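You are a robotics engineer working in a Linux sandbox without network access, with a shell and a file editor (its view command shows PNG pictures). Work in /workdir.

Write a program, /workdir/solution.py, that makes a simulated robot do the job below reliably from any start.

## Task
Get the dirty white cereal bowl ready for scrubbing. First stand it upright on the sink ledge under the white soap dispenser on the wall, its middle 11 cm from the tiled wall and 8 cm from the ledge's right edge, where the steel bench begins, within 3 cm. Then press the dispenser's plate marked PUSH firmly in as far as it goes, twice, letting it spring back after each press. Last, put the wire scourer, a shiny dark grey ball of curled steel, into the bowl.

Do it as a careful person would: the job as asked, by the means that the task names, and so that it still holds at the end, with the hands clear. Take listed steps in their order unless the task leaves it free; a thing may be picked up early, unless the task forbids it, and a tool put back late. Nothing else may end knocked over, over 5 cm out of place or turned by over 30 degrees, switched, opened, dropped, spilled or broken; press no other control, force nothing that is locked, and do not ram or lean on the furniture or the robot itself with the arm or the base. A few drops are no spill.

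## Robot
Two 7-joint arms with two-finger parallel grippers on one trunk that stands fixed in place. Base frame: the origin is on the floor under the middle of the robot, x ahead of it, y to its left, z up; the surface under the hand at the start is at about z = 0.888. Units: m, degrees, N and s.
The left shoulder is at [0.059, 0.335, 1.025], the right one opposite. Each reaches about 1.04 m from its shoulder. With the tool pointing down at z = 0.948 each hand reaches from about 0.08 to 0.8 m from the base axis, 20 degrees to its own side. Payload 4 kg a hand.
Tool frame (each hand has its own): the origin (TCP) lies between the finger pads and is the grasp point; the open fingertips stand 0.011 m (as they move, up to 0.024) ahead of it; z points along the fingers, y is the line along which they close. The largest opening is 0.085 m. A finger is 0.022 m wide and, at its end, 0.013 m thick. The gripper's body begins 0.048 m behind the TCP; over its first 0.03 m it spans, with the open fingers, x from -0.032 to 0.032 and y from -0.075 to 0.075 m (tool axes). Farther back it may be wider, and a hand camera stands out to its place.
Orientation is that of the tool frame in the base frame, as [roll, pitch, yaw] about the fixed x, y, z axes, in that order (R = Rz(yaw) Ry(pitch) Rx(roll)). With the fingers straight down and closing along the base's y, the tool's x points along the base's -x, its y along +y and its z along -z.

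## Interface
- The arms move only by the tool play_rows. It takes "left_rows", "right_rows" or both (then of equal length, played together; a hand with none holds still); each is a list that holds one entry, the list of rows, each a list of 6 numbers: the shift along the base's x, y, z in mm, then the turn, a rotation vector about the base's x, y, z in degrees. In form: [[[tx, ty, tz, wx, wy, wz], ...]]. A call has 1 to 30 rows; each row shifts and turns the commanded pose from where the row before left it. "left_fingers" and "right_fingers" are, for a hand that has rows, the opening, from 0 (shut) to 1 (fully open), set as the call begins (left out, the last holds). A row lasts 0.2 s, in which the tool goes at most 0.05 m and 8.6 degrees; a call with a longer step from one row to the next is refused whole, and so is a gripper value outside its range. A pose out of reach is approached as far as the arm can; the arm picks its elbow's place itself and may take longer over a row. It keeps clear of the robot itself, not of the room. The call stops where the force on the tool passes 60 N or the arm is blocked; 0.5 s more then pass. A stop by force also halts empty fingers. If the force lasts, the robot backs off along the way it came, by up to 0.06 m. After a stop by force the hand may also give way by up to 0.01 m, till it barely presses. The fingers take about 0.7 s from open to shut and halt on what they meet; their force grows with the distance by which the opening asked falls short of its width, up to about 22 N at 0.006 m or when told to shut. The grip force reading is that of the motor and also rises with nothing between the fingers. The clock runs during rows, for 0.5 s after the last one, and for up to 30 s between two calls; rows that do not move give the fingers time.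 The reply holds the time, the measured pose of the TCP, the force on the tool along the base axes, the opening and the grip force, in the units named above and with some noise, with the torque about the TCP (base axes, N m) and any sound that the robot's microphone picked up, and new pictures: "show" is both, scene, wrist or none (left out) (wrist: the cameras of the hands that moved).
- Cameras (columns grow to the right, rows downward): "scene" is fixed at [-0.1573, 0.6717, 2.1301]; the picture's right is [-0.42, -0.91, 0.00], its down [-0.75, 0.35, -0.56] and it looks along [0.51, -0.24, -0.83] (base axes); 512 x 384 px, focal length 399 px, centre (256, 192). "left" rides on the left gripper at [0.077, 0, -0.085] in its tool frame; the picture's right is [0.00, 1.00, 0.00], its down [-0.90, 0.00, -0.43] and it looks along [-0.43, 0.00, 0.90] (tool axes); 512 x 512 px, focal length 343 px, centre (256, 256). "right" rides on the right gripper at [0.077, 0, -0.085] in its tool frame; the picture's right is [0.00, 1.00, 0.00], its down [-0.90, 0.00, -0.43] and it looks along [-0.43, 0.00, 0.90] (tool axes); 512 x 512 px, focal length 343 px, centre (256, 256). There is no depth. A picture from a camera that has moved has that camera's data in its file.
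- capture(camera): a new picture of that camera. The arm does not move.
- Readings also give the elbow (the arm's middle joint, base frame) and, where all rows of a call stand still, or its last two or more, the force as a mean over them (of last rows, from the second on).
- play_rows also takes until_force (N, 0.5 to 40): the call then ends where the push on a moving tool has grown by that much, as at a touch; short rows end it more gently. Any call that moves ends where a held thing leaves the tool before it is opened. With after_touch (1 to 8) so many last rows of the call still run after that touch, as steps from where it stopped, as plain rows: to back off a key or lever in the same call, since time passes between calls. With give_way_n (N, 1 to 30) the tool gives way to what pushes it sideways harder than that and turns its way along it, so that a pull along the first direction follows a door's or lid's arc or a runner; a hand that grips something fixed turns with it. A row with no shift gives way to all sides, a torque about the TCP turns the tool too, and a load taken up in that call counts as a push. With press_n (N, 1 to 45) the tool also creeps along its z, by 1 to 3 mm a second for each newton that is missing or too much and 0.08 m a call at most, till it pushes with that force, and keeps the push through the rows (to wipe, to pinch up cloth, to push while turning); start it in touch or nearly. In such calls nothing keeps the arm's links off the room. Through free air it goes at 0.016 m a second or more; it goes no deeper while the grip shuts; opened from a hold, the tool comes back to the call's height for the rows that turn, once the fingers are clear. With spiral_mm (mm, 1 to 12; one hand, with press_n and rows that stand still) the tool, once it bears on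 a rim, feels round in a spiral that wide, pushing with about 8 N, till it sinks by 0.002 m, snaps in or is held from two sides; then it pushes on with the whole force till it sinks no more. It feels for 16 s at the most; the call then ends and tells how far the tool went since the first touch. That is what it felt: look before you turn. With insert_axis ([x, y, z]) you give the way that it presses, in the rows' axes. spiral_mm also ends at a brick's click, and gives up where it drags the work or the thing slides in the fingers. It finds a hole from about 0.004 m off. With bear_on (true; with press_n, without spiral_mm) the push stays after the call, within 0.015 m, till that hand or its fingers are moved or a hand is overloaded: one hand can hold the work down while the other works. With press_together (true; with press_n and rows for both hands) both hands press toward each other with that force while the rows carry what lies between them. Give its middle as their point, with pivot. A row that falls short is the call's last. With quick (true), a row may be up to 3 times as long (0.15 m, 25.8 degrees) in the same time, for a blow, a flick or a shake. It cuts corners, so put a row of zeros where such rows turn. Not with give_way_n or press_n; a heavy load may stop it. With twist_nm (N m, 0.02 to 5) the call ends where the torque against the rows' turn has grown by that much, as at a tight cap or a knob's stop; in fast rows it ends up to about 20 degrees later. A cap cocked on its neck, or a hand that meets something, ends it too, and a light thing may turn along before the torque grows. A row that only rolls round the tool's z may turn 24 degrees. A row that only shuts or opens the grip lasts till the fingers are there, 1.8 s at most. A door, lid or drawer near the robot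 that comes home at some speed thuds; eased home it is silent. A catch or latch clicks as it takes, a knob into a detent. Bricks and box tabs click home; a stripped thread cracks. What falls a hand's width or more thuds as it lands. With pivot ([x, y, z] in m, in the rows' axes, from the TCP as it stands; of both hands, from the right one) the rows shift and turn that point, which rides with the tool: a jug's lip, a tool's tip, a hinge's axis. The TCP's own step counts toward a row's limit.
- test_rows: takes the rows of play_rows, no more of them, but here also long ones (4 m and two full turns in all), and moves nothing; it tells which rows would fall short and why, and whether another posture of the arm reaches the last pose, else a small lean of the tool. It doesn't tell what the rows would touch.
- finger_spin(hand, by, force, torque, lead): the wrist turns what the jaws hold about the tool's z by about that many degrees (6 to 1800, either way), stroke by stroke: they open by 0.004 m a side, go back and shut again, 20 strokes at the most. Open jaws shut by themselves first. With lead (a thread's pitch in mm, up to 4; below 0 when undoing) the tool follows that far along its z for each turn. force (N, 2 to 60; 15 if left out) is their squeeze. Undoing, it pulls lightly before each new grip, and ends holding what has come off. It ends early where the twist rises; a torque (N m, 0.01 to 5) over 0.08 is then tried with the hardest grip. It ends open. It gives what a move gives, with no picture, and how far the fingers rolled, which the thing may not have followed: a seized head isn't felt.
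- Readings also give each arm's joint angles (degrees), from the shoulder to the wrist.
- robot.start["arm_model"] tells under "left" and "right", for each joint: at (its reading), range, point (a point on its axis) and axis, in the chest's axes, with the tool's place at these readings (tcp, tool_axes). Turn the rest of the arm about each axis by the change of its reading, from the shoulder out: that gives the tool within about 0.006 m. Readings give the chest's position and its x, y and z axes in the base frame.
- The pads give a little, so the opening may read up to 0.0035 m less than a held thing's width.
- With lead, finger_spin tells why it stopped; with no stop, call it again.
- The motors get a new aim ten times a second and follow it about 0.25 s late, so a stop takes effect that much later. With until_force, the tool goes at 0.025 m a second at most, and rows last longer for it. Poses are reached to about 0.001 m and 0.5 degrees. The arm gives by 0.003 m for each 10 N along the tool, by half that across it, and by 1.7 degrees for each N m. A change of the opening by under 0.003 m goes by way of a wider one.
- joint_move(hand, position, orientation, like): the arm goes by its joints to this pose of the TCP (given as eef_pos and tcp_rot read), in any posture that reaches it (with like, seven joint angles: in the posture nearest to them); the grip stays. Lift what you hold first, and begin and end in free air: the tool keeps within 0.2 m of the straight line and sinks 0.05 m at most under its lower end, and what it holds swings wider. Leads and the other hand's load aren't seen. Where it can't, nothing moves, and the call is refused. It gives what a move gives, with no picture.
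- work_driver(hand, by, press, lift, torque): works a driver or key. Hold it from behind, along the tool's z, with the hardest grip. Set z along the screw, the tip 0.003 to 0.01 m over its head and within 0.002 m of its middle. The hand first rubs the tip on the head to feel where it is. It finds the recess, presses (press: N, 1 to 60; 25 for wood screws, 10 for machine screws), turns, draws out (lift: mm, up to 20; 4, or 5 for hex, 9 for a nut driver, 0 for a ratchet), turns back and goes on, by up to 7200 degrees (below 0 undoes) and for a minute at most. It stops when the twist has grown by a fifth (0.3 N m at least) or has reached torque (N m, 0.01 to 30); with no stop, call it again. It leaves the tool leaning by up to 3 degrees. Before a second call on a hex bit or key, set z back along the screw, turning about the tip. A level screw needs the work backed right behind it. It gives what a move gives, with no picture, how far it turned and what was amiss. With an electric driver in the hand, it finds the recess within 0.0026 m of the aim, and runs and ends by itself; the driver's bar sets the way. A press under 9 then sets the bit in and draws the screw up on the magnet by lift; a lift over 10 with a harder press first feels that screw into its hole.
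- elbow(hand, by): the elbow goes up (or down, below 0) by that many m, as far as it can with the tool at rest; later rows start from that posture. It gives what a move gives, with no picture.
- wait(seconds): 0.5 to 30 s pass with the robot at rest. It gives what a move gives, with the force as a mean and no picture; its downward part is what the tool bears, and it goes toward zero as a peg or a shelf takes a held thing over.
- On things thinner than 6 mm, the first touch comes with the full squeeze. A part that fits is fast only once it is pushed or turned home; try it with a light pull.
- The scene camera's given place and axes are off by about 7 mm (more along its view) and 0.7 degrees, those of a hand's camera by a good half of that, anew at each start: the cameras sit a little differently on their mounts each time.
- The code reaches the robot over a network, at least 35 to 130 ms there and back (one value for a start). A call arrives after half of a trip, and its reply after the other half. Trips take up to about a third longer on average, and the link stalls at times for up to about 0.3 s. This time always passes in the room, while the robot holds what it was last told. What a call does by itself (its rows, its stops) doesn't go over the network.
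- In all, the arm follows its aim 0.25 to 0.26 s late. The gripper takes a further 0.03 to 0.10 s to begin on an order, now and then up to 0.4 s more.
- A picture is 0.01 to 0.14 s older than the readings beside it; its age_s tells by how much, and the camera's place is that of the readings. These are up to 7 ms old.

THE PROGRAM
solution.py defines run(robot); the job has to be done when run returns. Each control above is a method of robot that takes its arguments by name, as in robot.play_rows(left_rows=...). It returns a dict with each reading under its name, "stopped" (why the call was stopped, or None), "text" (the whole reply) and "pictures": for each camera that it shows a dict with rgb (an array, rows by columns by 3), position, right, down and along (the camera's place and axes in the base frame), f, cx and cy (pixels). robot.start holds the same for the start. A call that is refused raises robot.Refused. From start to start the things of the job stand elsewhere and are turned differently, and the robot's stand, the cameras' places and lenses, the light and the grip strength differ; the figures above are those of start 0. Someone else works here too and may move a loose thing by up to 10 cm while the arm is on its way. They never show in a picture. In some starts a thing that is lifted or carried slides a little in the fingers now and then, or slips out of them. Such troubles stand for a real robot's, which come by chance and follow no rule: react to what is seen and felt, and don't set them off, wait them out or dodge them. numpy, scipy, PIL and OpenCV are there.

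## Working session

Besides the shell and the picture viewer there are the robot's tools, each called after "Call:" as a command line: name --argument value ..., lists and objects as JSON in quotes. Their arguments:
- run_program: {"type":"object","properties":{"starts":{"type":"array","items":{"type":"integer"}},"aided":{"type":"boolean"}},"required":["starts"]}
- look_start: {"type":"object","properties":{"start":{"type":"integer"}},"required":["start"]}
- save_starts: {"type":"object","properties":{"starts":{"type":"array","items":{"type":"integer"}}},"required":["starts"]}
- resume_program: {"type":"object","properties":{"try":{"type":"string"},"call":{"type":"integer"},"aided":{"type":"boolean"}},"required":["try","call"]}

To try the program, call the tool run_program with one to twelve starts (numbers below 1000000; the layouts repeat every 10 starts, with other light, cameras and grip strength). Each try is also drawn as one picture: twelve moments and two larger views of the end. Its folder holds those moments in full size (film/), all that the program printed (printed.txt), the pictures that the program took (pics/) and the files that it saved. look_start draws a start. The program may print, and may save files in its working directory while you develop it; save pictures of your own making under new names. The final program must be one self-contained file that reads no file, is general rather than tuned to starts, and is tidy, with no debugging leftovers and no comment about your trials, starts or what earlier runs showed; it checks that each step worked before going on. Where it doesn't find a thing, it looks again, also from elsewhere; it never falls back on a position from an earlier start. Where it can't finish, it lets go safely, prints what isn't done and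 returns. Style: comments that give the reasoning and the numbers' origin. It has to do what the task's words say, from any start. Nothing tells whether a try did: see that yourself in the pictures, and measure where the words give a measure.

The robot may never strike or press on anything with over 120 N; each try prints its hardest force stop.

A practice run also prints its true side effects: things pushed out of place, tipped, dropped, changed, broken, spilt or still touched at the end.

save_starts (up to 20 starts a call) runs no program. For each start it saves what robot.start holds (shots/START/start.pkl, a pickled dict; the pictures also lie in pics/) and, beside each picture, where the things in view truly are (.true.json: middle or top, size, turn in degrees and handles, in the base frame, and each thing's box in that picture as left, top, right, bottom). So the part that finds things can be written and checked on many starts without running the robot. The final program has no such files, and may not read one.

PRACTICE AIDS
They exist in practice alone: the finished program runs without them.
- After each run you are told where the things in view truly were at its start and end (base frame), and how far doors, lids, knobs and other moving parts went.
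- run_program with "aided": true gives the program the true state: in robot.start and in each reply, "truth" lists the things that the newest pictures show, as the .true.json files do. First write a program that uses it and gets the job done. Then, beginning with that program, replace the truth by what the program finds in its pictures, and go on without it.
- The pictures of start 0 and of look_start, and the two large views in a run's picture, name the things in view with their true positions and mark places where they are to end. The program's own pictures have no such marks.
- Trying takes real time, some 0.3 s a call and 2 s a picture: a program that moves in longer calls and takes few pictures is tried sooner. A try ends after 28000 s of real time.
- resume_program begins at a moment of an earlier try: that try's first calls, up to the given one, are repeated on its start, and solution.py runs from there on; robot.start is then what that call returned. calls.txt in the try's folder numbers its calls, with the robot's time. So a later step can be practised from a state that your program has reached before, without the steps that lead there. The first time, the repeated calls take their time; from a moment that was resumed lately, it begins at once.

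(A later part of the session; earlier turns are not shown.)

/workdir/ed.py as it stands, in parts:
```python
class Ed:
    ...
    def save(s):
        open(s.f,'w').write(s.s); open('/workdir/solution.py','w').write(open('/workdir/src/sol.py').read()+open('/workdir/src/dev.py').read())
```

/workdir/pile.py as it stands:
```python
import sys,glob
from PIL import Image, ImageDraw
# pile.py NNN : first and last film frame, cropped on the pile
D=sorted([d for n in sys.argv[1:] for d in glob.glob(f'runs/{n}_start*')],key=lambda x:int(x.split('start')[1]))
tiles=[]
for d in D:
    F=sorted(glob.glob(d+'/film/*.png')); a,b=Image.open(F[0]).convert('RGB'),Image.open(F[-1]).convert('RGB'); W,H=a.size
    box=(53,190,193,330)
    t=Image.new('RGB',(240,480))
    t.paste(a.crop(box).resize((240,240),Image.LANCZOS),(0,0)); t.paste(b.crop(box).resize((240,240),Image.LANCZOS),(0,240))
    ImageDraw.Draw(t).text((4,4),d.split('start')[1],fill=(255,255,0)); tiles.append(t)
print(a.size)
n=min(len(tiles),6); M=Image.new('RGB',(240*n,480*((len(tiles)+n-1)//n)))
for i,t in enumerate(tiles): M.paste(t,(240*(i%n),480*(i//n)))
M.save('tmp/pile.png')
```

View /workdir/tmp/pile.png

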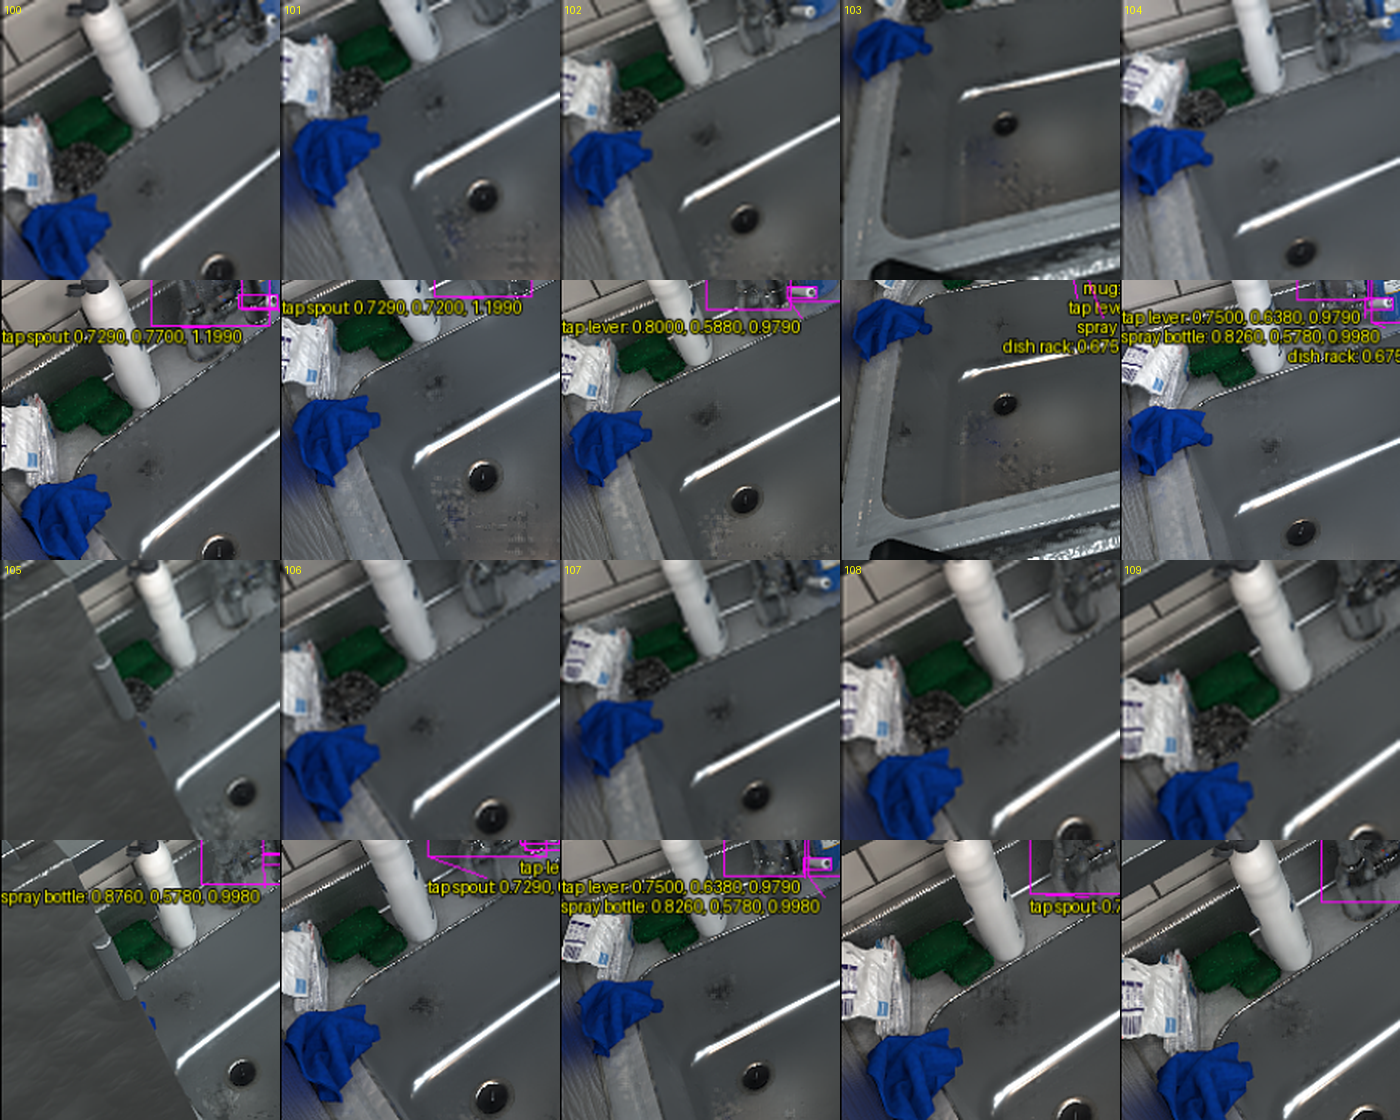

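View /workdir/runs/032_start108/film.png

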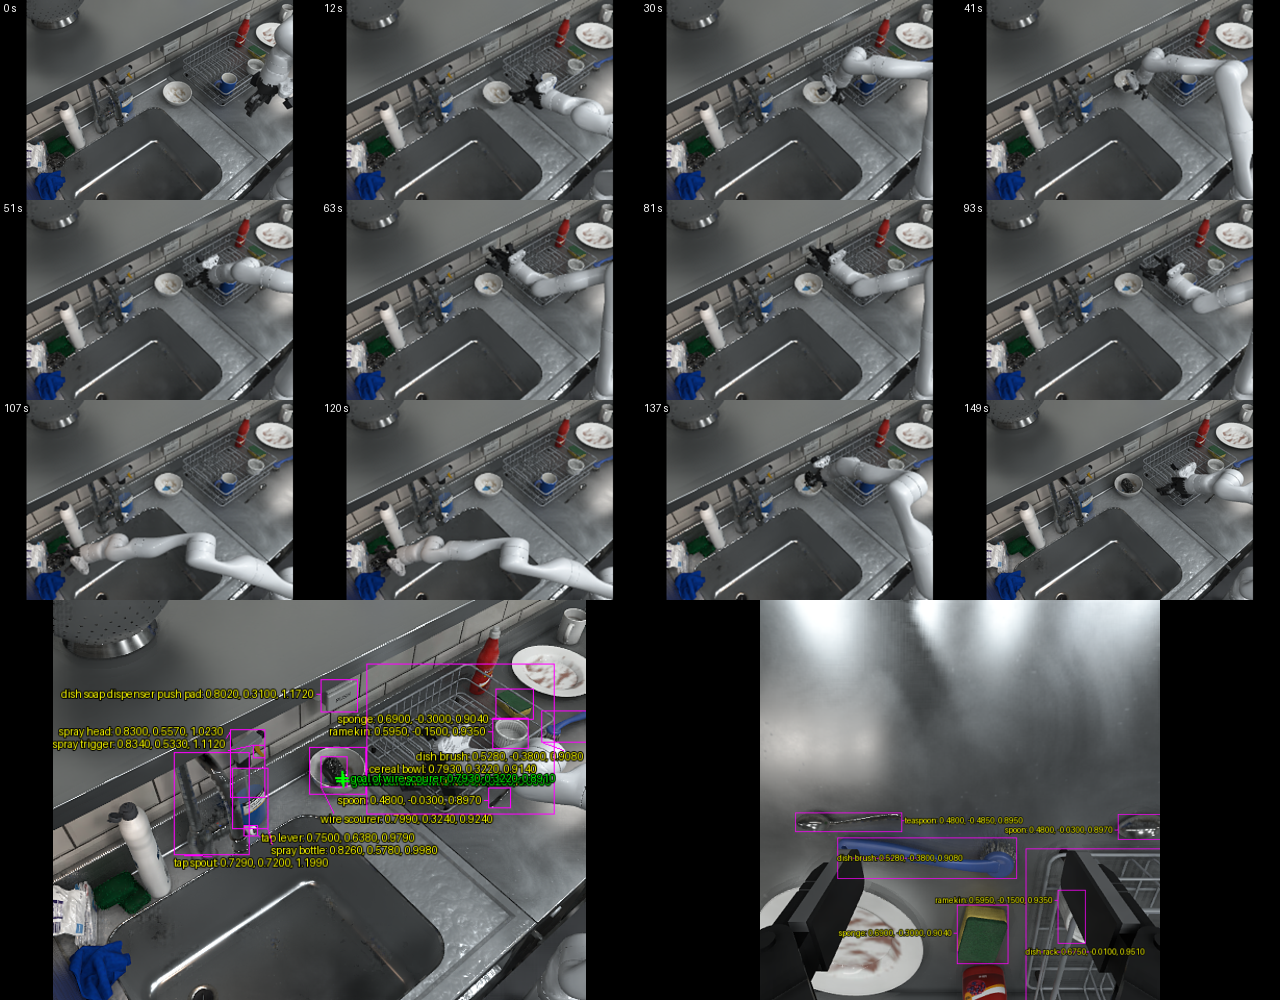

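```bash
cd /workdir && python - <<'E'
from PIL import Image
f=Image.open('runs/032_start103/film.png').convert('RGB'); t=Image.new('RGB',(720,360))
t.paste(f.crop((26,70,96,140)).resize((360,360),Image.LANCZOS),(0,0)); t.paste(f.crop((52,740,192,880)).resize((360,360),Image.LANCZOS),(360,0)); t.save('tmp/a103.png')
E
```

```text
(no output)
```

Call:
run_program --starts '[2110,3111,4112,5113,6114,7115,8116,9117,10118,11119]'

```text
start 2110: the program ran to its end; ended at 164 s after 73 calls; force stops 0; side effects: none; picture: runs/033_start2110/film.png
truly, at the start (base frame, m): cereal bowl middle [0.38, 0.395, 0.914], turned -90.0 degrees; sink ledge top [0.54, 0.395, 0.88], turned -90.0 degrees; dish soap dispenser push pad middle [0.802, 0.36, 1.172], slid to -0.0 (shut 0.0, open 0.012); wire scourer middle [0.77, 1.032, 0.905]; dish brush middle [0.528, -0.33, 0.908], turned 86.0 degrees; teaspoon middle [0.48, -0.435, 0.895], turned -88.0 degrees; ramekin middle [0.595, -0.1, 0.935], turned -90.0 degrees; sponge middle [0.69, -0.25, 0.904]; spoon middle [0.48, 0.02, 0.897], turned -86.0 degrees; dinner plate middle [0.71, -0.48, 0.9], turned -90.0 degrees; top drawer middle [0.354, -0.542, 0.732], slid to 0.0 (shut 0.0, open 0.42)
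truly, at the end (base frame, m): cereal bowl middle [0.793, 0.374, 0.914], turned -60.0 degrees; sink ledge top [0.54, 0.395, 0.88], turned -90.0 degrees; dish soap dispenser push pad middle [0.802, 0.36, 1.172], slid to -0.0 (shut 0.0, open 0.012); wire scourer middle [0.792, 0.369, 0.91]; dish brush middle [0.528, -0.33, 0.908], turned 86.0 degrees; teaspoon middle [0.48, -0.435, 0.895], turned -88.0 degrees; mug middle [0.595, 0.16, 0.959], turned 60.0 degrees; spray trigger middle [0.834, 0.583, 1.112], turned to -0.0 degrees (shut 0.0, open 20.0); spray head middle [0.83, 0.607, 1.023], turned -80.0 degrees; ramekin middle [0.595, -0.1, 0.935], turned -90.0 degrees; sponge middle [0.69, -0.25, 0.904]; tap lever middle [0.75, 0.688, 0.979], turned to 0.0 degrees (shut 0.0, open 38.0); spray bottle middle [0.826, 0.628, 0.998], turned -80.0 degrees; spoon middle [0.48, 0.02, 0.897], turned -86.0 degrees; tap spout middle [0.729, 0.77, 1.199], turned to 0.0 degrees (shut -55.0, open 55.0); dinner plate middle [0.71, -0.48, 0.9], turned -90.0 degrees
truly, parts that move: dish soap dispenser push pad slides from 0 (shut) to 12 (open) mm: -0 at the start, -0 to 12 on the way, -0 at the end; top drawer slides from 0 (shut) to 420 (open) mm: 0 at the start, 0 to 0 on the way, 0 at the end; spray trigger turns from 0 (shut) to 20 (open) degrees: -0 at the start, -0 to -0 on the way, -0 at the end; tap spout turns from -55 (shut) to 55 (open) degrees: 0 at the start, 0 to 0 on the way, 0 at the end; tap lever turns from 0 (shut) to 38 (open) degrees: 0 at the start, 0 to 0 on the way, 0 at the end; tap heat knob turns from 0 (shut) to 60 (open) degrees: -0 at the start, -0 to -0 on the way, -0 at the end; cream cleaner flip lid turns from 0 (shut) to 165 (open) degrees: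 150 at the start, 150 to 150 on the way, 150 at the end
Done.

start 3111: the program ran to its end; ended at 156 s after 74 calls; force stops 0; side effects: none; picture: runs/033_start3111/film.png
truly, at the start (base frame, m): cereal bowl middle [0.348, 0.353, 0.914], turned -178.0 degrees; sink ledge top [0.54, 0.345, 0.88], turned -90.0 degrees; dish soap dispenser push pad middle [0.802, 0.31, 1.172], slid to -0.0 (shut 0.0, open 0.012); wire scourer middle [0.77, 0.982, 0.905]; dish brush middle [0.528, -0.38, 0.908], turned 86.0 degrees; teaspoon middle [0.48, -0.485, 0.895], turned -88.0 degrees; ramekin middle [0.595, -0.15, 0.935], turned -90.0 degrees; spoon middle [0.48, -0.03, 0.897], turned -86.0 degrees; sponge middle [0.69, -0.3, 0.904]
truly, at the end (base frame, m): cereal bowl middle [0.79, 0.324, 0.914], turned -128.0 degrees; sink ledge top [0.54, 0.345, 0.88], turned -90.0 degrees; dish soap dispenser push pad middle [0.802, 0.31, 1.172], slid to -0.0 (shut 0.0, open 0.012); wire scourer middle [0.789, 0.313, 0.911]; dish brush middle [0.528, -0.38, 0.908], turned 86.0 degrees; teaspoon middle [0.48, -0.485, 0.895], turned -88.0 degrees; mug middle [0.595, 0.11, 0.959], turned 60.0 degrees; ramekin middle [0.595, -0.15, 0.935], turned -90.0 degrees; spray trigger middle [0.834, 0.533, 1.112], turned to -0.0 degrees (shut 0.0, open 20.0); spray head middle [0.83, 0.557, 1.023], turned -80.0 degrees; spoon middle [0.48, -0.03, 0.897], turned -86.0 degrees; sponge middle [0.69, -0.3, 0.904]; tap lever middle [0.75, 0.638, 0.979], turned to 0.0 degrees (shut 0.0, open 38.0); spray bottle middle [0.826, 0.578, 0.998], turned -80.0 degrees; tap spout middle [0.729, 0.72, 1.199], turned to 0.0 degrees (shut -55.0, open 55.0); dish rack middle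 [0.675, -0.01, 0.951], turned -90.0 degrees
truly, parts that move: dish soap dispenser push pad slides from 0 (shut) to 12 (open) mm: -0 at the start, -0 to 12 on the way, -0 at the end; spray trigger turns from 0 (shut) to 20 (open) degrees: -0 at the start, -0 to -0 on the way, -0 at the end; tap spout turns from -55 (shut) to 55 (open) degrees: 0 at the start, 0 to 0 on the way, 0 at the end; tap lever turns from 0 (shut) to 38 (open) degrees: 0 at the start, 0 to 0 on the way, 0 at the end; tap heat knob turns from 0 (shut) to 60 (open) degrees: -0 at the start, -0 to -0 on the way, -0 at the end; cream cleaner flip lid turns from 0 (shut) to 165 (open) degrees: 150 at the start, 150 to 150 on the way, 150 at the end
Done.

start 4112: the program ran to its end; ended at 157 s after 74 calls; force stops 0; side effects: none; picture: runs/033_start4112/film.png
truly, at the start (base frame, m): cereal bowl middle [0.355, 0.273, 0.914], turned 179.0 degrees; sink ledge top [0.59, 0.295, 0.88], turned -90.0 degrees; dish soap dispenser push pad middle [0.852, 0.26, 1.172], slid to -0.0 (shut 0.0, open 0.012); wire scourer middle [0.82, 0.932, 0.905]; dish brush middle [0.578, -0.43, 0.908], turned 86.0 degrees; teaspoon middle [0.53, -0.535, 0.895], turned -88.0 degrees; spoon middle [0.53, -0.08, 0.897], turned -86.0 degrees; ramekin middle [0.645, -0.2, 0.935], turned -90.0 degrees; sponge middle [0.74, -0.35, 0.904]
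truly, at the end (base frame, m): cereal bowl middle [0.836, 0.275, 0.914], turned -121.0 degrees; sink ledge top [0.59, 0.295, 0.88], turned -90.0 degrees; dish soap dispenser push pad middle [0.852, 0.26, 1.172], slid to -0.0 (shut 0.0, open 0.012); wire scourer middle [0.834, 0.263, 0.911]; dish brush middle [0.578, -0.43, 0.908], turned 86.0 degrees; mug middle [0.645, 0.06, 0.959], turned 60.0 degrees; spray trigger middle [0.884, 0.483, 1.112], turned to -0.0 degrees (shut 0.0, open 20.0); teaspoon middle [0.53, -0.535, 0.895], turned -88.0 degrees; spoon middle [0.53, -0.08, 0.897], turned -86.0 degrees; ramekin middle [0.645, -0.2, 0.935], turned -90.0 degrees; spray head middle [0.88, 0.507, 1.023], turned -80.0 degrees; tap lever middle [0.8, 0.588, 0.979], turned to 0.0 degrees (shut 0.0, open 38.0); spray bottle middle [0.876, 0.528, 0.998], turned -80.0 degrees; tap spout middle [0.779, 0.67, 1.199], turned to 0.0 degrees (shut -55.0, open 55.0); sponge middle [0.74, -0.35, 0.904]; dish rack middle [0.725, -0.06, 0.951], turned -90.0 degrees
truly, parts that move: dish soap dispenser push pad slides from 0 (shut) to 12 (open) mm: -0 at the start, -0 to 12 on the way, -0 at the end; spray trigger turns from 0 (shut) to 20 (open) degrees: -0 at the start, -0 to -0 on the way, -0 at the end; tap spout turns from -55 (shut) to 55 (open) degrees: 0 at the start, 0 to 0 on the way, 0 at the end; tap lever turns from 0 (shut) to 38 (open) degrees: 0 at the start, 0 to 0 on the way, 0 at the end; tap heat knob turns from 0 (shut) to 60 (open) degrees: -0 at the start, -0 to -0 on the way, -0 at the end; cream cleaner flip lid turns from 0 (shut) to 165 (open) degrees: 150 at the start, 150 to 150 on the way, 150 at the end
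Done.

start 5113: the program ran to its end; ended at 157 s after 74 calls; force stops 0; side effects: none; picture: runs/033_start5113/film.png
truly, at the start (base frame, m): cereal bowl middle [0.356, 0.345, 0.914], turned -90.0 degrees; sink ledge top [0.54, 0.345, 0.88], turned -90.0 degrees; dish soap dispenser push pad middle [0.802, 0.31, 1.172], slid to -0.0 (shut 0.0, open 0.012); wire scourer middle [0.77, 0.982, 0.905]; dish brush middle [0.528, -0.38, 0.908], turned 86.0 degrees; teaspoon middle [0.48, -0.485, 0.895], turned -88.0 degrees; ramekin middle [0.595, -0.15, 0.935], turned -90.0 degrees; spoon middle [0.48, -0.03, 0.897], turned -86.0 degrees; sponge middle [0.69, -0.3, 0.904]
truly, at the end (base frame, m): cereal bowl middle [0.785, 0.322, 0.914], turned -39.0 degrees; sink ledge top [0.54, 0.345, 0.88], turned -90.0 degrees; dish soap dispenser push pad middle [0.802, 0.31, 1.172], slid to -0.0 (shut 0.0, open 0.012); wire scourer middle [0.784, 0.311, 0.911]; dish brush middle [0.528, -0.38, 0.908], turned 86.0 degrees; teaspoon middle [0.48, -0.485, 0.895], turned -88.0 degrees; mug middle [0.595, 0.11, 0.959], turned 60.0 degrees; ramekin middle [0.595, -0.15, 0.935], turned -90.0 degrees; spray trigger middle [0.834, 0.533, 1.112], turned to -0.0 degrees (shut 0.0, open 20.0); spray head middle [0.83, 0.557, 1.023], turned -80.0 degrees; spoon middle [0.48, -0.03, 0.897], turned -86.0 degrees; sponge middle [0.69, -0.3, 0.904]; tap lever middle [0.75, 0.638, 0.979], turned to 0.0 degrees (shut 0.0, open 38.0); spray bottle middle [0.826, 0.578, 0.998], turned -80.0 degrees; dish rack middle [0.675, -0.01, 0.951], turned -90.0 degrees; tap spout middle [0.729, 0.72, 1.199], turned to 0.0 degrees (shut -55.0, open 55.0)
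truly, parts that move: dish soap dispenser push pad slides from 0 (shut) to 12 (open) mm: -0 at the start, -0 to 12 on the way, -0 at the end; spray trigger turns from 0 (shut) to 20 (open) degrees: -0 at the start, -0 to -0 on the way, -0 at the end; tap spout turns from -55 (shut) to 55 (open) degrees: 0 at the start, 0 to 0 on the way, 0 at the end; tap lever turns from 0 (shut) to 38 (open) degrees: 0 at the start, 0 to 0 on the way, 0 at the end; tap heat knob turns from 0 (shut) to 60 (open) degrees: -0 at the start, -0 to -0 on the way, -0 at the end; cream cleaner flip lid turns from 0 (shut) to 165 (open) degrees: 150 at the start, 150 to 150 on the way, 150 at the end
Done.

start 6114: the program ran to its end; ended at 167 s after 81 calls; force stops 0; side effects: none; picture: runs/033_start6114/film.png
truly, at the start (base frame, m): cereal bowl middle [0.371, 0.345, 0.914], turned -90.0 degrees; sink ledge top [0.54, 0.345, 0.88], turned -90.0 degrees; dish soap dispenser push pad middle [0.802, 0.31, 1.172], slid to -0.0 (shut 0.0, open 0.012); wire scourer middle [0.77, 0.982, 0.905]; dish brush middle [0.528, -0.38, 0.908], turned 86.0 degrees; teaspoon middle [0.48, -0.485, 0.895], turned -88.0 degrees; ramekin middle [0.595, -0.15, 0.935], turned -90.0 degrees; spoon middle [0.48, -0.03, 0.897], turned -86.0 degrees; sponge middle [0.69, -0.3, 0.904]
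truly, at the end (base frame, m): cereal bowl middle [0.791, 0.323, 0.914], turned -49.0 degrees; sink ledge top [0.54, 0.345, 0.88], turned -90.0 degrees; dish soap dispenser push pad middle [0.802, 0.31, 1.172], slid to -0.0 (shut 0.0, open 0.012); wire scourer middle [0.791, 0.312, 0.911]; dish brush middle [0.528, -0.38, 0.908], turned 86.0 degrees; teaspoon middle [0.48, -0.485, 0.895], turned -88.0 degrees; mug middle [0.595, 0.11, 0.959], turned 60.0 degrees; ramekin middle [0.595, -0.15, 0.935], turned -90.0 degrees; spray trigger middle [0.834, 0.533, 1.112], turned to -0.0 degrees (shut 0.0, open 20.0); spray head middle [0.83, 0.557, 1.023], turned -80.0 degrees; spoon middle [0.48, -0.03, 0.897], turned -86.0 degrees; sponge middle [0.69, -0.3, 0.904]; tap lever middle [0.75, 0.638, 0.979], turned to 0.0 degrees (shut 0.0, open 38.0); spray bottle middle [0.826, 0.578, 0.998], turned -80.0 degrees; tap spout middle [0.729, 0.72, 1.199], turned to 0.0 degrees (shut -55.0, open 55.0); dish rack middle [0.675, -0.01, 0.951], turned -90.0 degrees
truly, parts that move: dish soap dispenser push pad slides from 0 (shut) to 12 (open) mm: -0 at the start, -0 to 12 on the way, -0 at the end; spray trigger turns from 0 (shut) to 20 (open) degrees: -0 at the start, -0 to -0 on the way, -0 at the end; tap spout turns from -55 (shut) to 55 (open) degrees: 0 at the start, 0 to 0 on the way, 0 at the end; tap lever turns from 0 (shut) to 38 (open) degrees: 0 at the start, 0 to 0 on the way, 0 at the end; tap heat knob turns from 0 (shut) to 60 (open) degrees: -0 at the start, -0 to -0 on the way, -0 at the end; cream cleaner flip lid turns from 0 (shut) to 165 (open) degrees: 150 at the start, 150 to 150 on the way, 150 at the end
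Hitch: the bowl is no longer where it was.
Done.

start 7115: the program ran to its end; ended at 169 s after 81 calls; force stops 0; side effects: none; picture: runs/033_start7115/film.png
truly, at the start (base frame, m): cereal bowl middle [0.4, 0.345, 0.914], turned -90.0 degrees; sink ledge top [0.59, 0.345, 0.88], turned -90.0 degrees; dish soap dispenser push pad middle [0.852, 0.31, 1.172], slid to -0.0 (shut 0.0, open 0.012); wire scourer middle [0.82, 0.982, 0.905]; dish brush middle [0.578, -0.38, 0.908], turned 86.0 degrees; teaspoon middle [0.53, -0.485, 0.895], turned -88.0 degrees; ramekin middle [0.645, -0.15, 0.935], turned -90.0 degrees; spoon middle [0.53, -0.03, 0.897], turned -86.0 degrees; sponge middle [0.74, -0.3, 0.904]
truly, at the end (base frame, m): cereal bowl middle [0.841, 0.322, 0.914], turned -71.0 degrees; sink ledge top [0.59, 0.345, 0.88], turned -90.0 degrees; dish soap dispenser push pad middle [0.852, 0.31, 1.172], slid to -0.0 (shut 0.0, open 0.012); wire scourer middle [0.842, 0.31, 0.912]; dish brush middle [0.578, -0.38, 0.908], turned 86.0 degrees; mug middle [0.645, 0.11, 0.959], turned 60.0 degrees; teaspoon middle [0.53, -0.485, 0.895], turned -88.0 degrees; spray trigger middle [0.884, 0.533, 1.112], turned to -0.0 degrees (shut 0.0, open 20.0); spray head middle [0.88, 0.557, 1.023], turned -80.0 degrees; ramekin middle [0.645, -0.15, 0.935], turned -90.0 degrees; spoon middle [0.53, -0.03, 0.897], turned -86.0 degrees; tap lever middle [0.8, 0.638, 0.979], turned to 0.0 degrees (shut 0.0, open 38.0); spray bottle middle [0.876, 0.578, 0.998], turned -80.0 degrees; tap spout middle [0.779, 0.72, 1.199], turned to 0.0 degrees (shut -55.0, open 55.0); sponge middle [0.74, -0.3, 0.904]; dish rack middle [0.725, -0.01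, 0.951], turned -90.0 degrees
truly, parts that move: dish soap dispenser push pad slides from 0 (shut) to 12 (open) mm: -0 at the start, -0 to 12 on the way, -0 at the end; spray trigger turns from 0 (shut) to 20 (open) degrees: -0 at the start, -0 to -0 on the way, -0 at the end; tap spout turns from -55 (shut) to 55 (open) degrees: 0 at the start, 0 to 0 on the way, 0 at the end; tap lever turns from 0 (shut) to 38 (open) degrees: 0 at the start, 0 to 0 on the way, 0 at the end; tap heat knob turns from 0 (shut) to 60 (open) degrees: -0 at the start, -0 to -0 on the way, -0 at the end; cream cleaner flip lid turns from 0 (shut) to 165 (open) degrees: 150 at the start, 150 to 150 on the way, 150 at the end
Hitch: the bowl is no longer where it was.
Done.

start 8116: the program ran to its end; ended at 173 s after 84 calls; force stops 0; side effects: none; picture: runs/033_start8116/film.png
truly, at the start (base frame, m): cereal bowl middle [0.437, 0.345, 0.914], turned 178.0 degrees; dish soap dispenser push pad middle [0.802, 0.31, 1.172], slid to -0.0 (shut 0.0, open 0.012); wire scourer middle [0.77, 0.982, 0.905]; dish brush middle [0.528, -0.38, 0.908], turned 86.0 degrees; teaspoon middle [0.48, -0.485, 0.895], turned -88.0 degrees; ramekin middle [0.595, -0.15, 0.935], turned -90.0 degrees; spoon middle [0.48, -0.03, 0.897], turned -86.0 degrees; sponge middle [0.69, -0.3, 0.904]
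truly, at the end (base frame, m): cereal bowl middle [0.787, 0.325, 0.914], turned 178.0 degrees; sink ledge top [0.54, 0.345, 0.88], turned -90.0 degrees; dish soap dispenser push pad middle [0.802, 0.31, 1.172], slid to -0.0 (shut 0.0, open 0.012); wire scourer middle [0.786, 0.313, 0.912]; dish brush middle [0.528, -0.38, 0.908], turned 86.0 degrees; teaspoon middle [0.48, -0.485, 0.895], turned -88.0 degrees; mug middle [0.595, 0.11, 0.959], turned 60.0 degrees; ramekin middle [0.595, -0.15, 0.935], turned -90.0 degrees; spray trigger middle [0.834, 0.533, 1.112], turned to -0.0 degrees (shut 0.0, open 20.0); spray head middle [0.83, 0.557, 1.023], turned -80.0 degrees; spoon middle [0.48, -0.03, 0.897], turned -86.0 degrees; sponge middle [0.69, -0.3, 0.904]; tap lever middle [0.75, 0.638, 0.979], turned to 0.0 degrees (shut 0.0, open 38.0); spray bottle middle [0.826, 0.578, 0.998], turned -80.0 degrees; tap spout middle [0.729, 0.72, 1.199], turned to 0.0 degrees (shut -55.0, open 55.0); dish rack middle [0.675, -0.01, 0.951], turned -90.0 degrees
truly, parts that move: dish soap dispenser push pad slides from 0 (shut) to 12 (open) mm: -0 at the start, -0 to 12 on the way, -0 at the end; spray trigger turns from 0 (shut) to 20 (open) degrees: -0 at the start, -0 to -0 on the way, -0 at the end; tap spout turns from -55 (shut) to 55 (open) degrees: 0 at the start, 0 to 0 on the way, 0 at the end; tap lever turns from 0 (shut) to 38 (open) degrees: 0 at the start, 0 to 0 on the way, 0 at the end; tap heat knob turns from 0 (shut) to 60 (open) degrees: -0 at the start, -0 to -0 on the way, -0 at the end; cream cleaner flip lid turns from 0 (shut) to 165 (open) degrees: 150 at the start, 150 to 150 on the way, 150 at the end
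Hitch: the bowl is no longer where it was.
Done.

start 9117: the program ran to its end; ended at 161 s after 74 calls; force stops 0; side effects: none; picture: runs/033_start9117/film.png
truly, at the start (base frame, m): cereal bowl middle [0.545, 0.345, 0.914], turned -90.0 degrees; sink ledge top [0.54, 0.345, 0.88], turned -90.0 degrees; dish soap dispenser push pad middle [0.802, 0.31, 1.172], slid to -0.0 (shut 0.0, open 0.012); wire scourer middle [0.77, 0.982, 0.905]; dish brush middle [0.528, -0.38, 0.908], turned 86.0 degrees; teaspoon middle [0.48, -0.485, 0.895], turned -88.0 degrees; ramekin middle [0.595, -0.15, 0.935], turned -90.0 degrees; spoon middle [0.48, -0.03, 0.897], turned -86.0 degrees; sponge middle [0.69, -0.3, 0.904]
truly, at the end (base frame, m): cereal bowl middle [0.792, 0.321, 0.914], turned -90.0 degrees; sink ledge top [0.54, 0.345, 0.88], turned -90.0 degrees; dish soap dispenser push pad middle [0.802, 0.31, 1.172], slid to -0.0 (shut 0.0, open 0.012); wire scourer middle [0.789, 0.312, 0.911]; dish brush middle [0.528, -0.38, 0.908], turned 86.0 degrees; teaspoon middle [0.48, -0.485, 0.895], turned -88.0 degrees; mug middle [0.595, 0.11, 0.959], turned 60.0 degrees; ramekin middle [0.595, -0.15, 0.935], turned -90.0 degrees; spray trigger middle [0.834, 0.533, 1.112], turned to -0.0 degrees (shut 0.0, open 20.0); spray head middle [0.83, 0.557, 1.023], turned -80.0 degrees; spoon middle [0.48, -0.03, 0.897], turned -86.0 degrees; sponge middle [0.69, -0.3, 0.904]; tap lever middle [0.75, 0.638, 0.979], turned to 0.0 degrees (shut 0.0, open 38.0); spray bottle middle [0.826, 0.578, 0.998], turned -80.0 degrees; tap spout middle [0.729, 0.72, 1.199], turned to 0.0 degrees (shut -55.0, open 55.0); dish rack middle [0.675, -0.01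, 0.951], turned -90.0 degrees
truly, parts that move: dish soap dispenser push pad slides from 0 (shut) to 12 (open) mm: -0 at the start, -0 to 12 on the way, -0 at the end; spray trigger turns from 0 (shut) to 20 (open) degrees: -0 at the start, -0 to -0 on the way, -0 at the end; tap spout turns from -55 (shut) to 55 (open) degrees: 0 at the start, 0 to 0 on the way, 0 at the end; tap lever turns from 0 (shut) to 38 (open) degrees: 0 at the start, 0 to 0 on the way, 0 at the end; tap heat knob turns from 0 (shut) to 60 (open) degrees: -0 at the start, -0 to -0 on the way, -0 at the end; cream cleaner flip lid turns from 0 (shut) to 165 (open) degrees: 150 at the start, 150 to 150 on the way, 150 at the end
Done.

start 10118: the program ran to its end; ended at 154 s after 74 calls; force stops 0; side effects: none; picture: runs/033_start10118/film.png
truly, at the start (base frame, m): cereal bowl middle [0.718, 0.325, 0.914], turned 0.0 degrees; sink ledge top [0.54, 0.345, 0.88], turned -90.0 degrees; dish soap dispenser push pad middle [0.802, 0.31, 1.172], slid to -0.0 (shut 0.0, open 0.012); wire scourer middle [0.77, 0.982, 0.905]; dish brush middle [0.528, -0.38, 0.908], turned 86.0 degrees; teaspoon middle [0.48, -0.485, 0.895], turned -88.0 degrees; ramekin middle [0.595, -0.15, 0.935], turned -90.0 degrees; spoon middle [0.48, -0.03, 0.897], turned -86.0 degrees; sponge middle [0.69, -0.3, 0.904]
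truly, at the end (base frame, m): cereal bowl middle [0.791, 0.322, 0.914], turned 0.0 degrees; sink ledge top [0.54, 0.345, 0.88], turned -90.0 degrees; dish soap dispenser push pad middle [0.802, 0.31, 1.172], slid to -0.0 (shut 0.0, open 0.012); wire scourer middle [0.791, 0.31, 0.911]; dish brush middle [0.528, -0.38, 0.908], turned 86.0 degrees; teaspoon middle [0.48, -0.485, 0.895], turned -88.0 degrees; mug middle [0.595, 0.11, 0.959], turned 60.0 degrees; ramekin middle [0.595, -0.15, 0.935], turned -90.0 degrees; spray trigger middle [0.834, 0.533, 1.112], turned to -0.0 degrees (shut 0.0, open 20.0); spray head middle [0.83, 0.557, 1.023], turned -80.0 degrees; spoon middle [0.48, -0.03, 0.897], turned -86.0 degrees; sponge middle [0.69, -0.3, 0.904]; tap lever middle [0.75, 0.638, 0.979], turned to 0.0 degrees (shut 0.0, open 38.0); spray bottle middle [0.826, 0.578, 0.998], turned -80.0 degrees; tap spout middle [0.729, 0.72, 1.199], turned to 0.0 degrees (shut -55.0, open 55.0); dish rack middle [0.675, -0.01, 0.951], turned -90.0 degrees
truly, parts that move: dish soap dispenser push pad slides from 0 (shut) to 12 (open) mm: -0 at the start, -0 to 12 on the way, -0 at the end; spray trigger turns from 0 (shut) to 20 (open) degrees: -0 at the start, -0 to -0 on the way, -0 at the end; tap spout turns from -55 (shut) to 55 (open) degrees: 0 at the start, 0 to 0 on the way, 0 at the end; tap lever turns from 0 (shut) to 38 (open) degrees: 0 at the start, 0 to 0 on the way, 0 at the end; tap heat knob turns from 0 (shut) to 60 (open) degrees: -0 at the start, -0 to -0 on the way, -0 at the end; cream cleaner flip lid turns from 0 (shut) to 165 (open) degrees: 150 at the start, 150 to 150 on the way, 150 at the end
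Done.

start 11119: the program ran to its end; ended at 155 s after 74 calls; force stops 0; side effects: none; picture: runs/033_start11119/film.png
truly, at the start (base frame, m): cereal bowl middle [0.619, 0.345, 0.914], turned -90.0 degrees; sink ledge top [0.54, 0.345, 0.88], turned -90.0 degrees; dish soap dispenser push pad middle [0.802, 0.31, 1.172], slid to -0.0 (shut 0.0, open 0.012); wire scourer middle [0.77, 0.982, 0.905]; dish brush middle [0.528, -0.38, 0.908], turned 86.0 degrees; teaspoon middle [0.48, -0.485, 0.895], turned -88.0 degrees; ramekin middle [0.595, -0.15, 0.935], turned -90.0 degrees; spoon middle [0.48, -0.03, 0.897], turned -86.0 degrees; sponge middle [0.69, -0.3, 0.904]
truly, at the end (base frame, m): cereal bowl middle [0.796, 0.319, 0.914], turned -89.0 degrees; sink ledge top [0.54, 0.345, 0.88], turned -90.0 degrees; dish soap dispenser push pad middle [0.802, 0.31, 1.172], slid to -0.0 (shut 0.0, open 0.012); wire scourer middle [0.794, 0.306, 0.911]; dish brush middle [0.528, -0.38, 0.908], turned 86.0 degrees; teaspoon middle [0.48, -0.485, 0.895], turned -88.0 degrees; mug middle [0.595, 0.11, 0.959], turned 60.0 degrees; ramekin middle [0.595, -0.15, 0.935], turned -90.0 degrees; spray trigger middle [0.834, 0.533, 1.112], turned to -0.0 degrees (shut 0.0, open 20.0); spray head middle [0.83, 0.557, 1.023], turned -80.0 degrees; spoon middle [0.48, -0.03, 0.897], turned -86.0 degrees; sponge middle [0.69, -0.3, 0.904]; tap lever middle [0.75, 0.638, 0.979], turned to 0.0 degrees (shut 0.0, open 38.0); spray bottle middle [0.826, 0.578, 0.998], turned -80.0 degrees; dish rack middle [0.675, -0.01, 0.951], turned -90.0 degrees; tap spout middle [0.729, 0.72, 1.199], turned to 0.0 degrees (shut -55.0, open 55.0)
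truly, parts that move: dish soap dispenser push pad slides from 0 (shut) to 12 (open) mm: -0 at the start, -0 to 12 on the way, -0 at the end; spray trigger turns from 0 (shut) to 20 (open) degrees: -0 at the start, -0 to -0 on the way, -0 at the end; tap spout turns from -55 (shut) to 55 (open) degrees: 0 at the start, 0 to 0 on the way, 0 at the end; tap lever turns from 0 (shut) to 38 (open) degrees: 0 at the start, 0 to 0 on the way, 0 at the end; tap heat knob turns from 0 (shut) to 60 (open) degrees: -0 at the start, -0 to -0 on the way, -0 at the end; cream cleaner flip lid turns from 0 (shut) to 165 (open) degrees: 150 at the start, 150 to 150 on the way, 150 at the end
Done.
```

```bash
cd /workdir; sed -i 's/box=(53,190,193,330)/box=(53,160,253,360)/; s/n=min(len(tiles),6)/n=min(len(tiles),5)/' pile.py && python pile.py 033 && python - <<'E'
import glob
from PIL import Image, ImageDraw
D=sorted(glob.glob('/workdir/runs/033_start*'),key=lambda x:int(x.split('start')[1])); M=Image.new('RGB',(1250,500))
for i,d in enumerate(D):
    f=sorted(glob.glob(d+'/pics/*_left.png'))[-1]; t=Image.open(f).convert('RGB').resize((250,250),Image.LANCZOS)
    ImageDraw.Draw(t).text((4,4),d.split('start')[1],fill=(255,255,0)); M.paste(t,(250*(i%5),250*(i//5)))
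M.save('/workdir/tmp/ends.png')
E
```

```text
(640, 400)
```

View /workdir/tmp/pile.png

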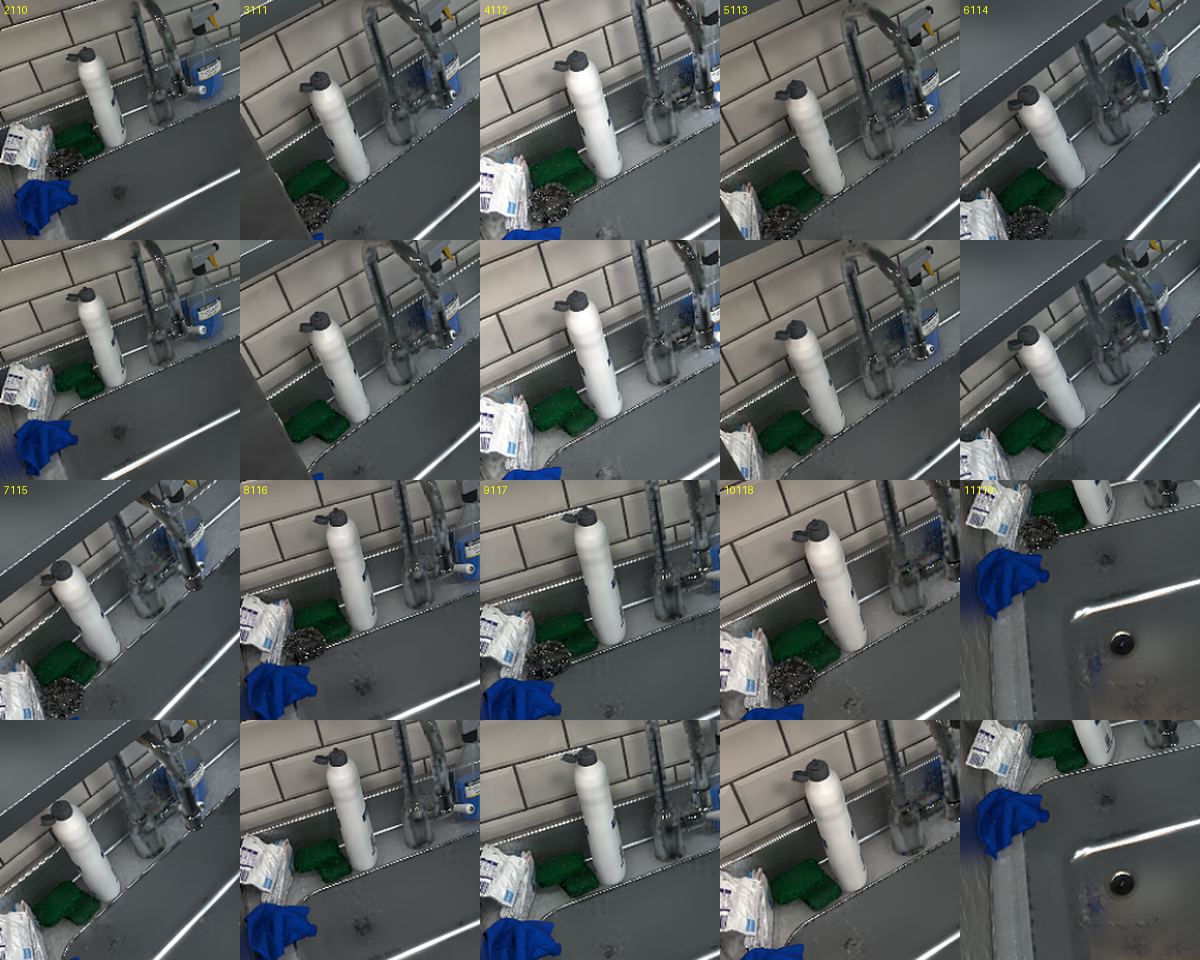

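View /workdir/tmp/ends.png

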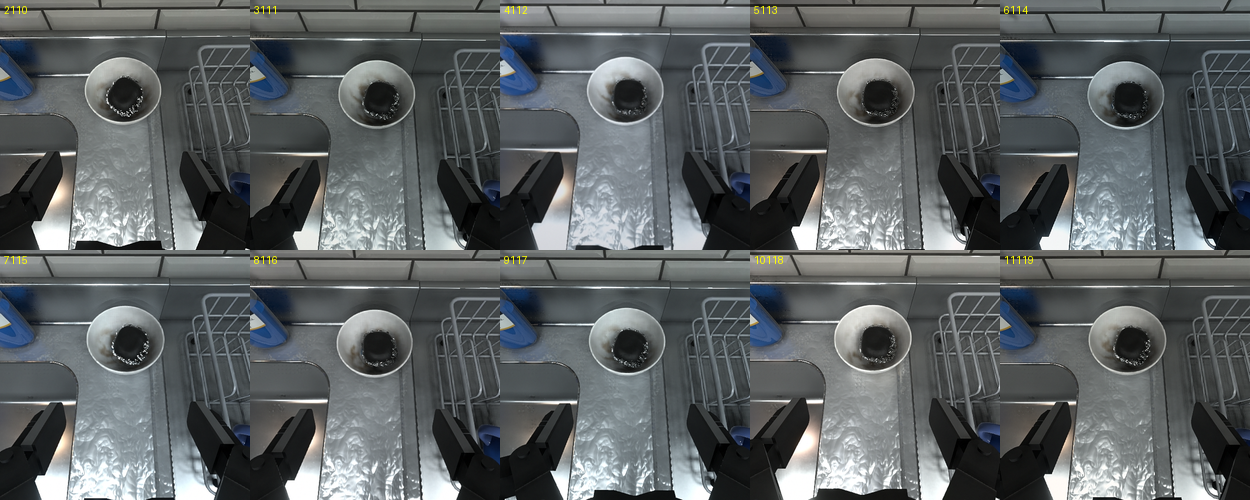

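View /workdir/tmp/a103.png

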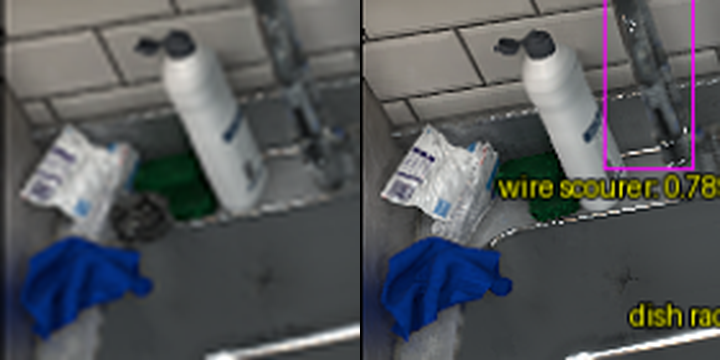

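```bash
cd /workdir && python - <<'E'
import glob
from PIL import Image, ImageDraw
M=Image.new('RGB',(960,480))
for i,s in enumerate((3111,5113,6114,7115)):
    F=sorted(glob.glob(f'runs/033_start{s}/film/*.png'))
    for j,f in enumerate((F[0],F[-1])):
        t=Image.open(f).convert('RGB').crop((53,280,173,400)).resize((240,240),Image.LANCZOS); ImageDraw.Draw(t).text((4,4),str(s),fill=(255,255,0)); M.paste(t,(240*i,240*j))
M.save('tmp/cloth.png')
E
cmp solution.py runs/033_start11119/solution.py && echo "solution.py is the tried file"; grep -nE "note\(|truth|open\(|pickle|print\(" solution.py
```

```text
solution.py is the tried file
587:                print(f"Hitch: {hitch}.")
861:        print("Done.")
863:        print(f"Stopped: {hitch}. Not done: {'; '.join(to_do)}.")
```

View /workdir/tmp/cloth.png

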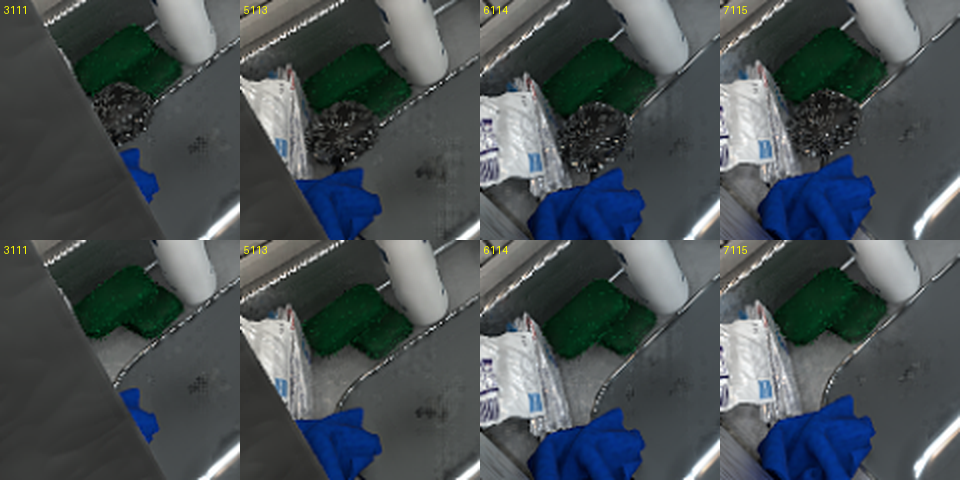

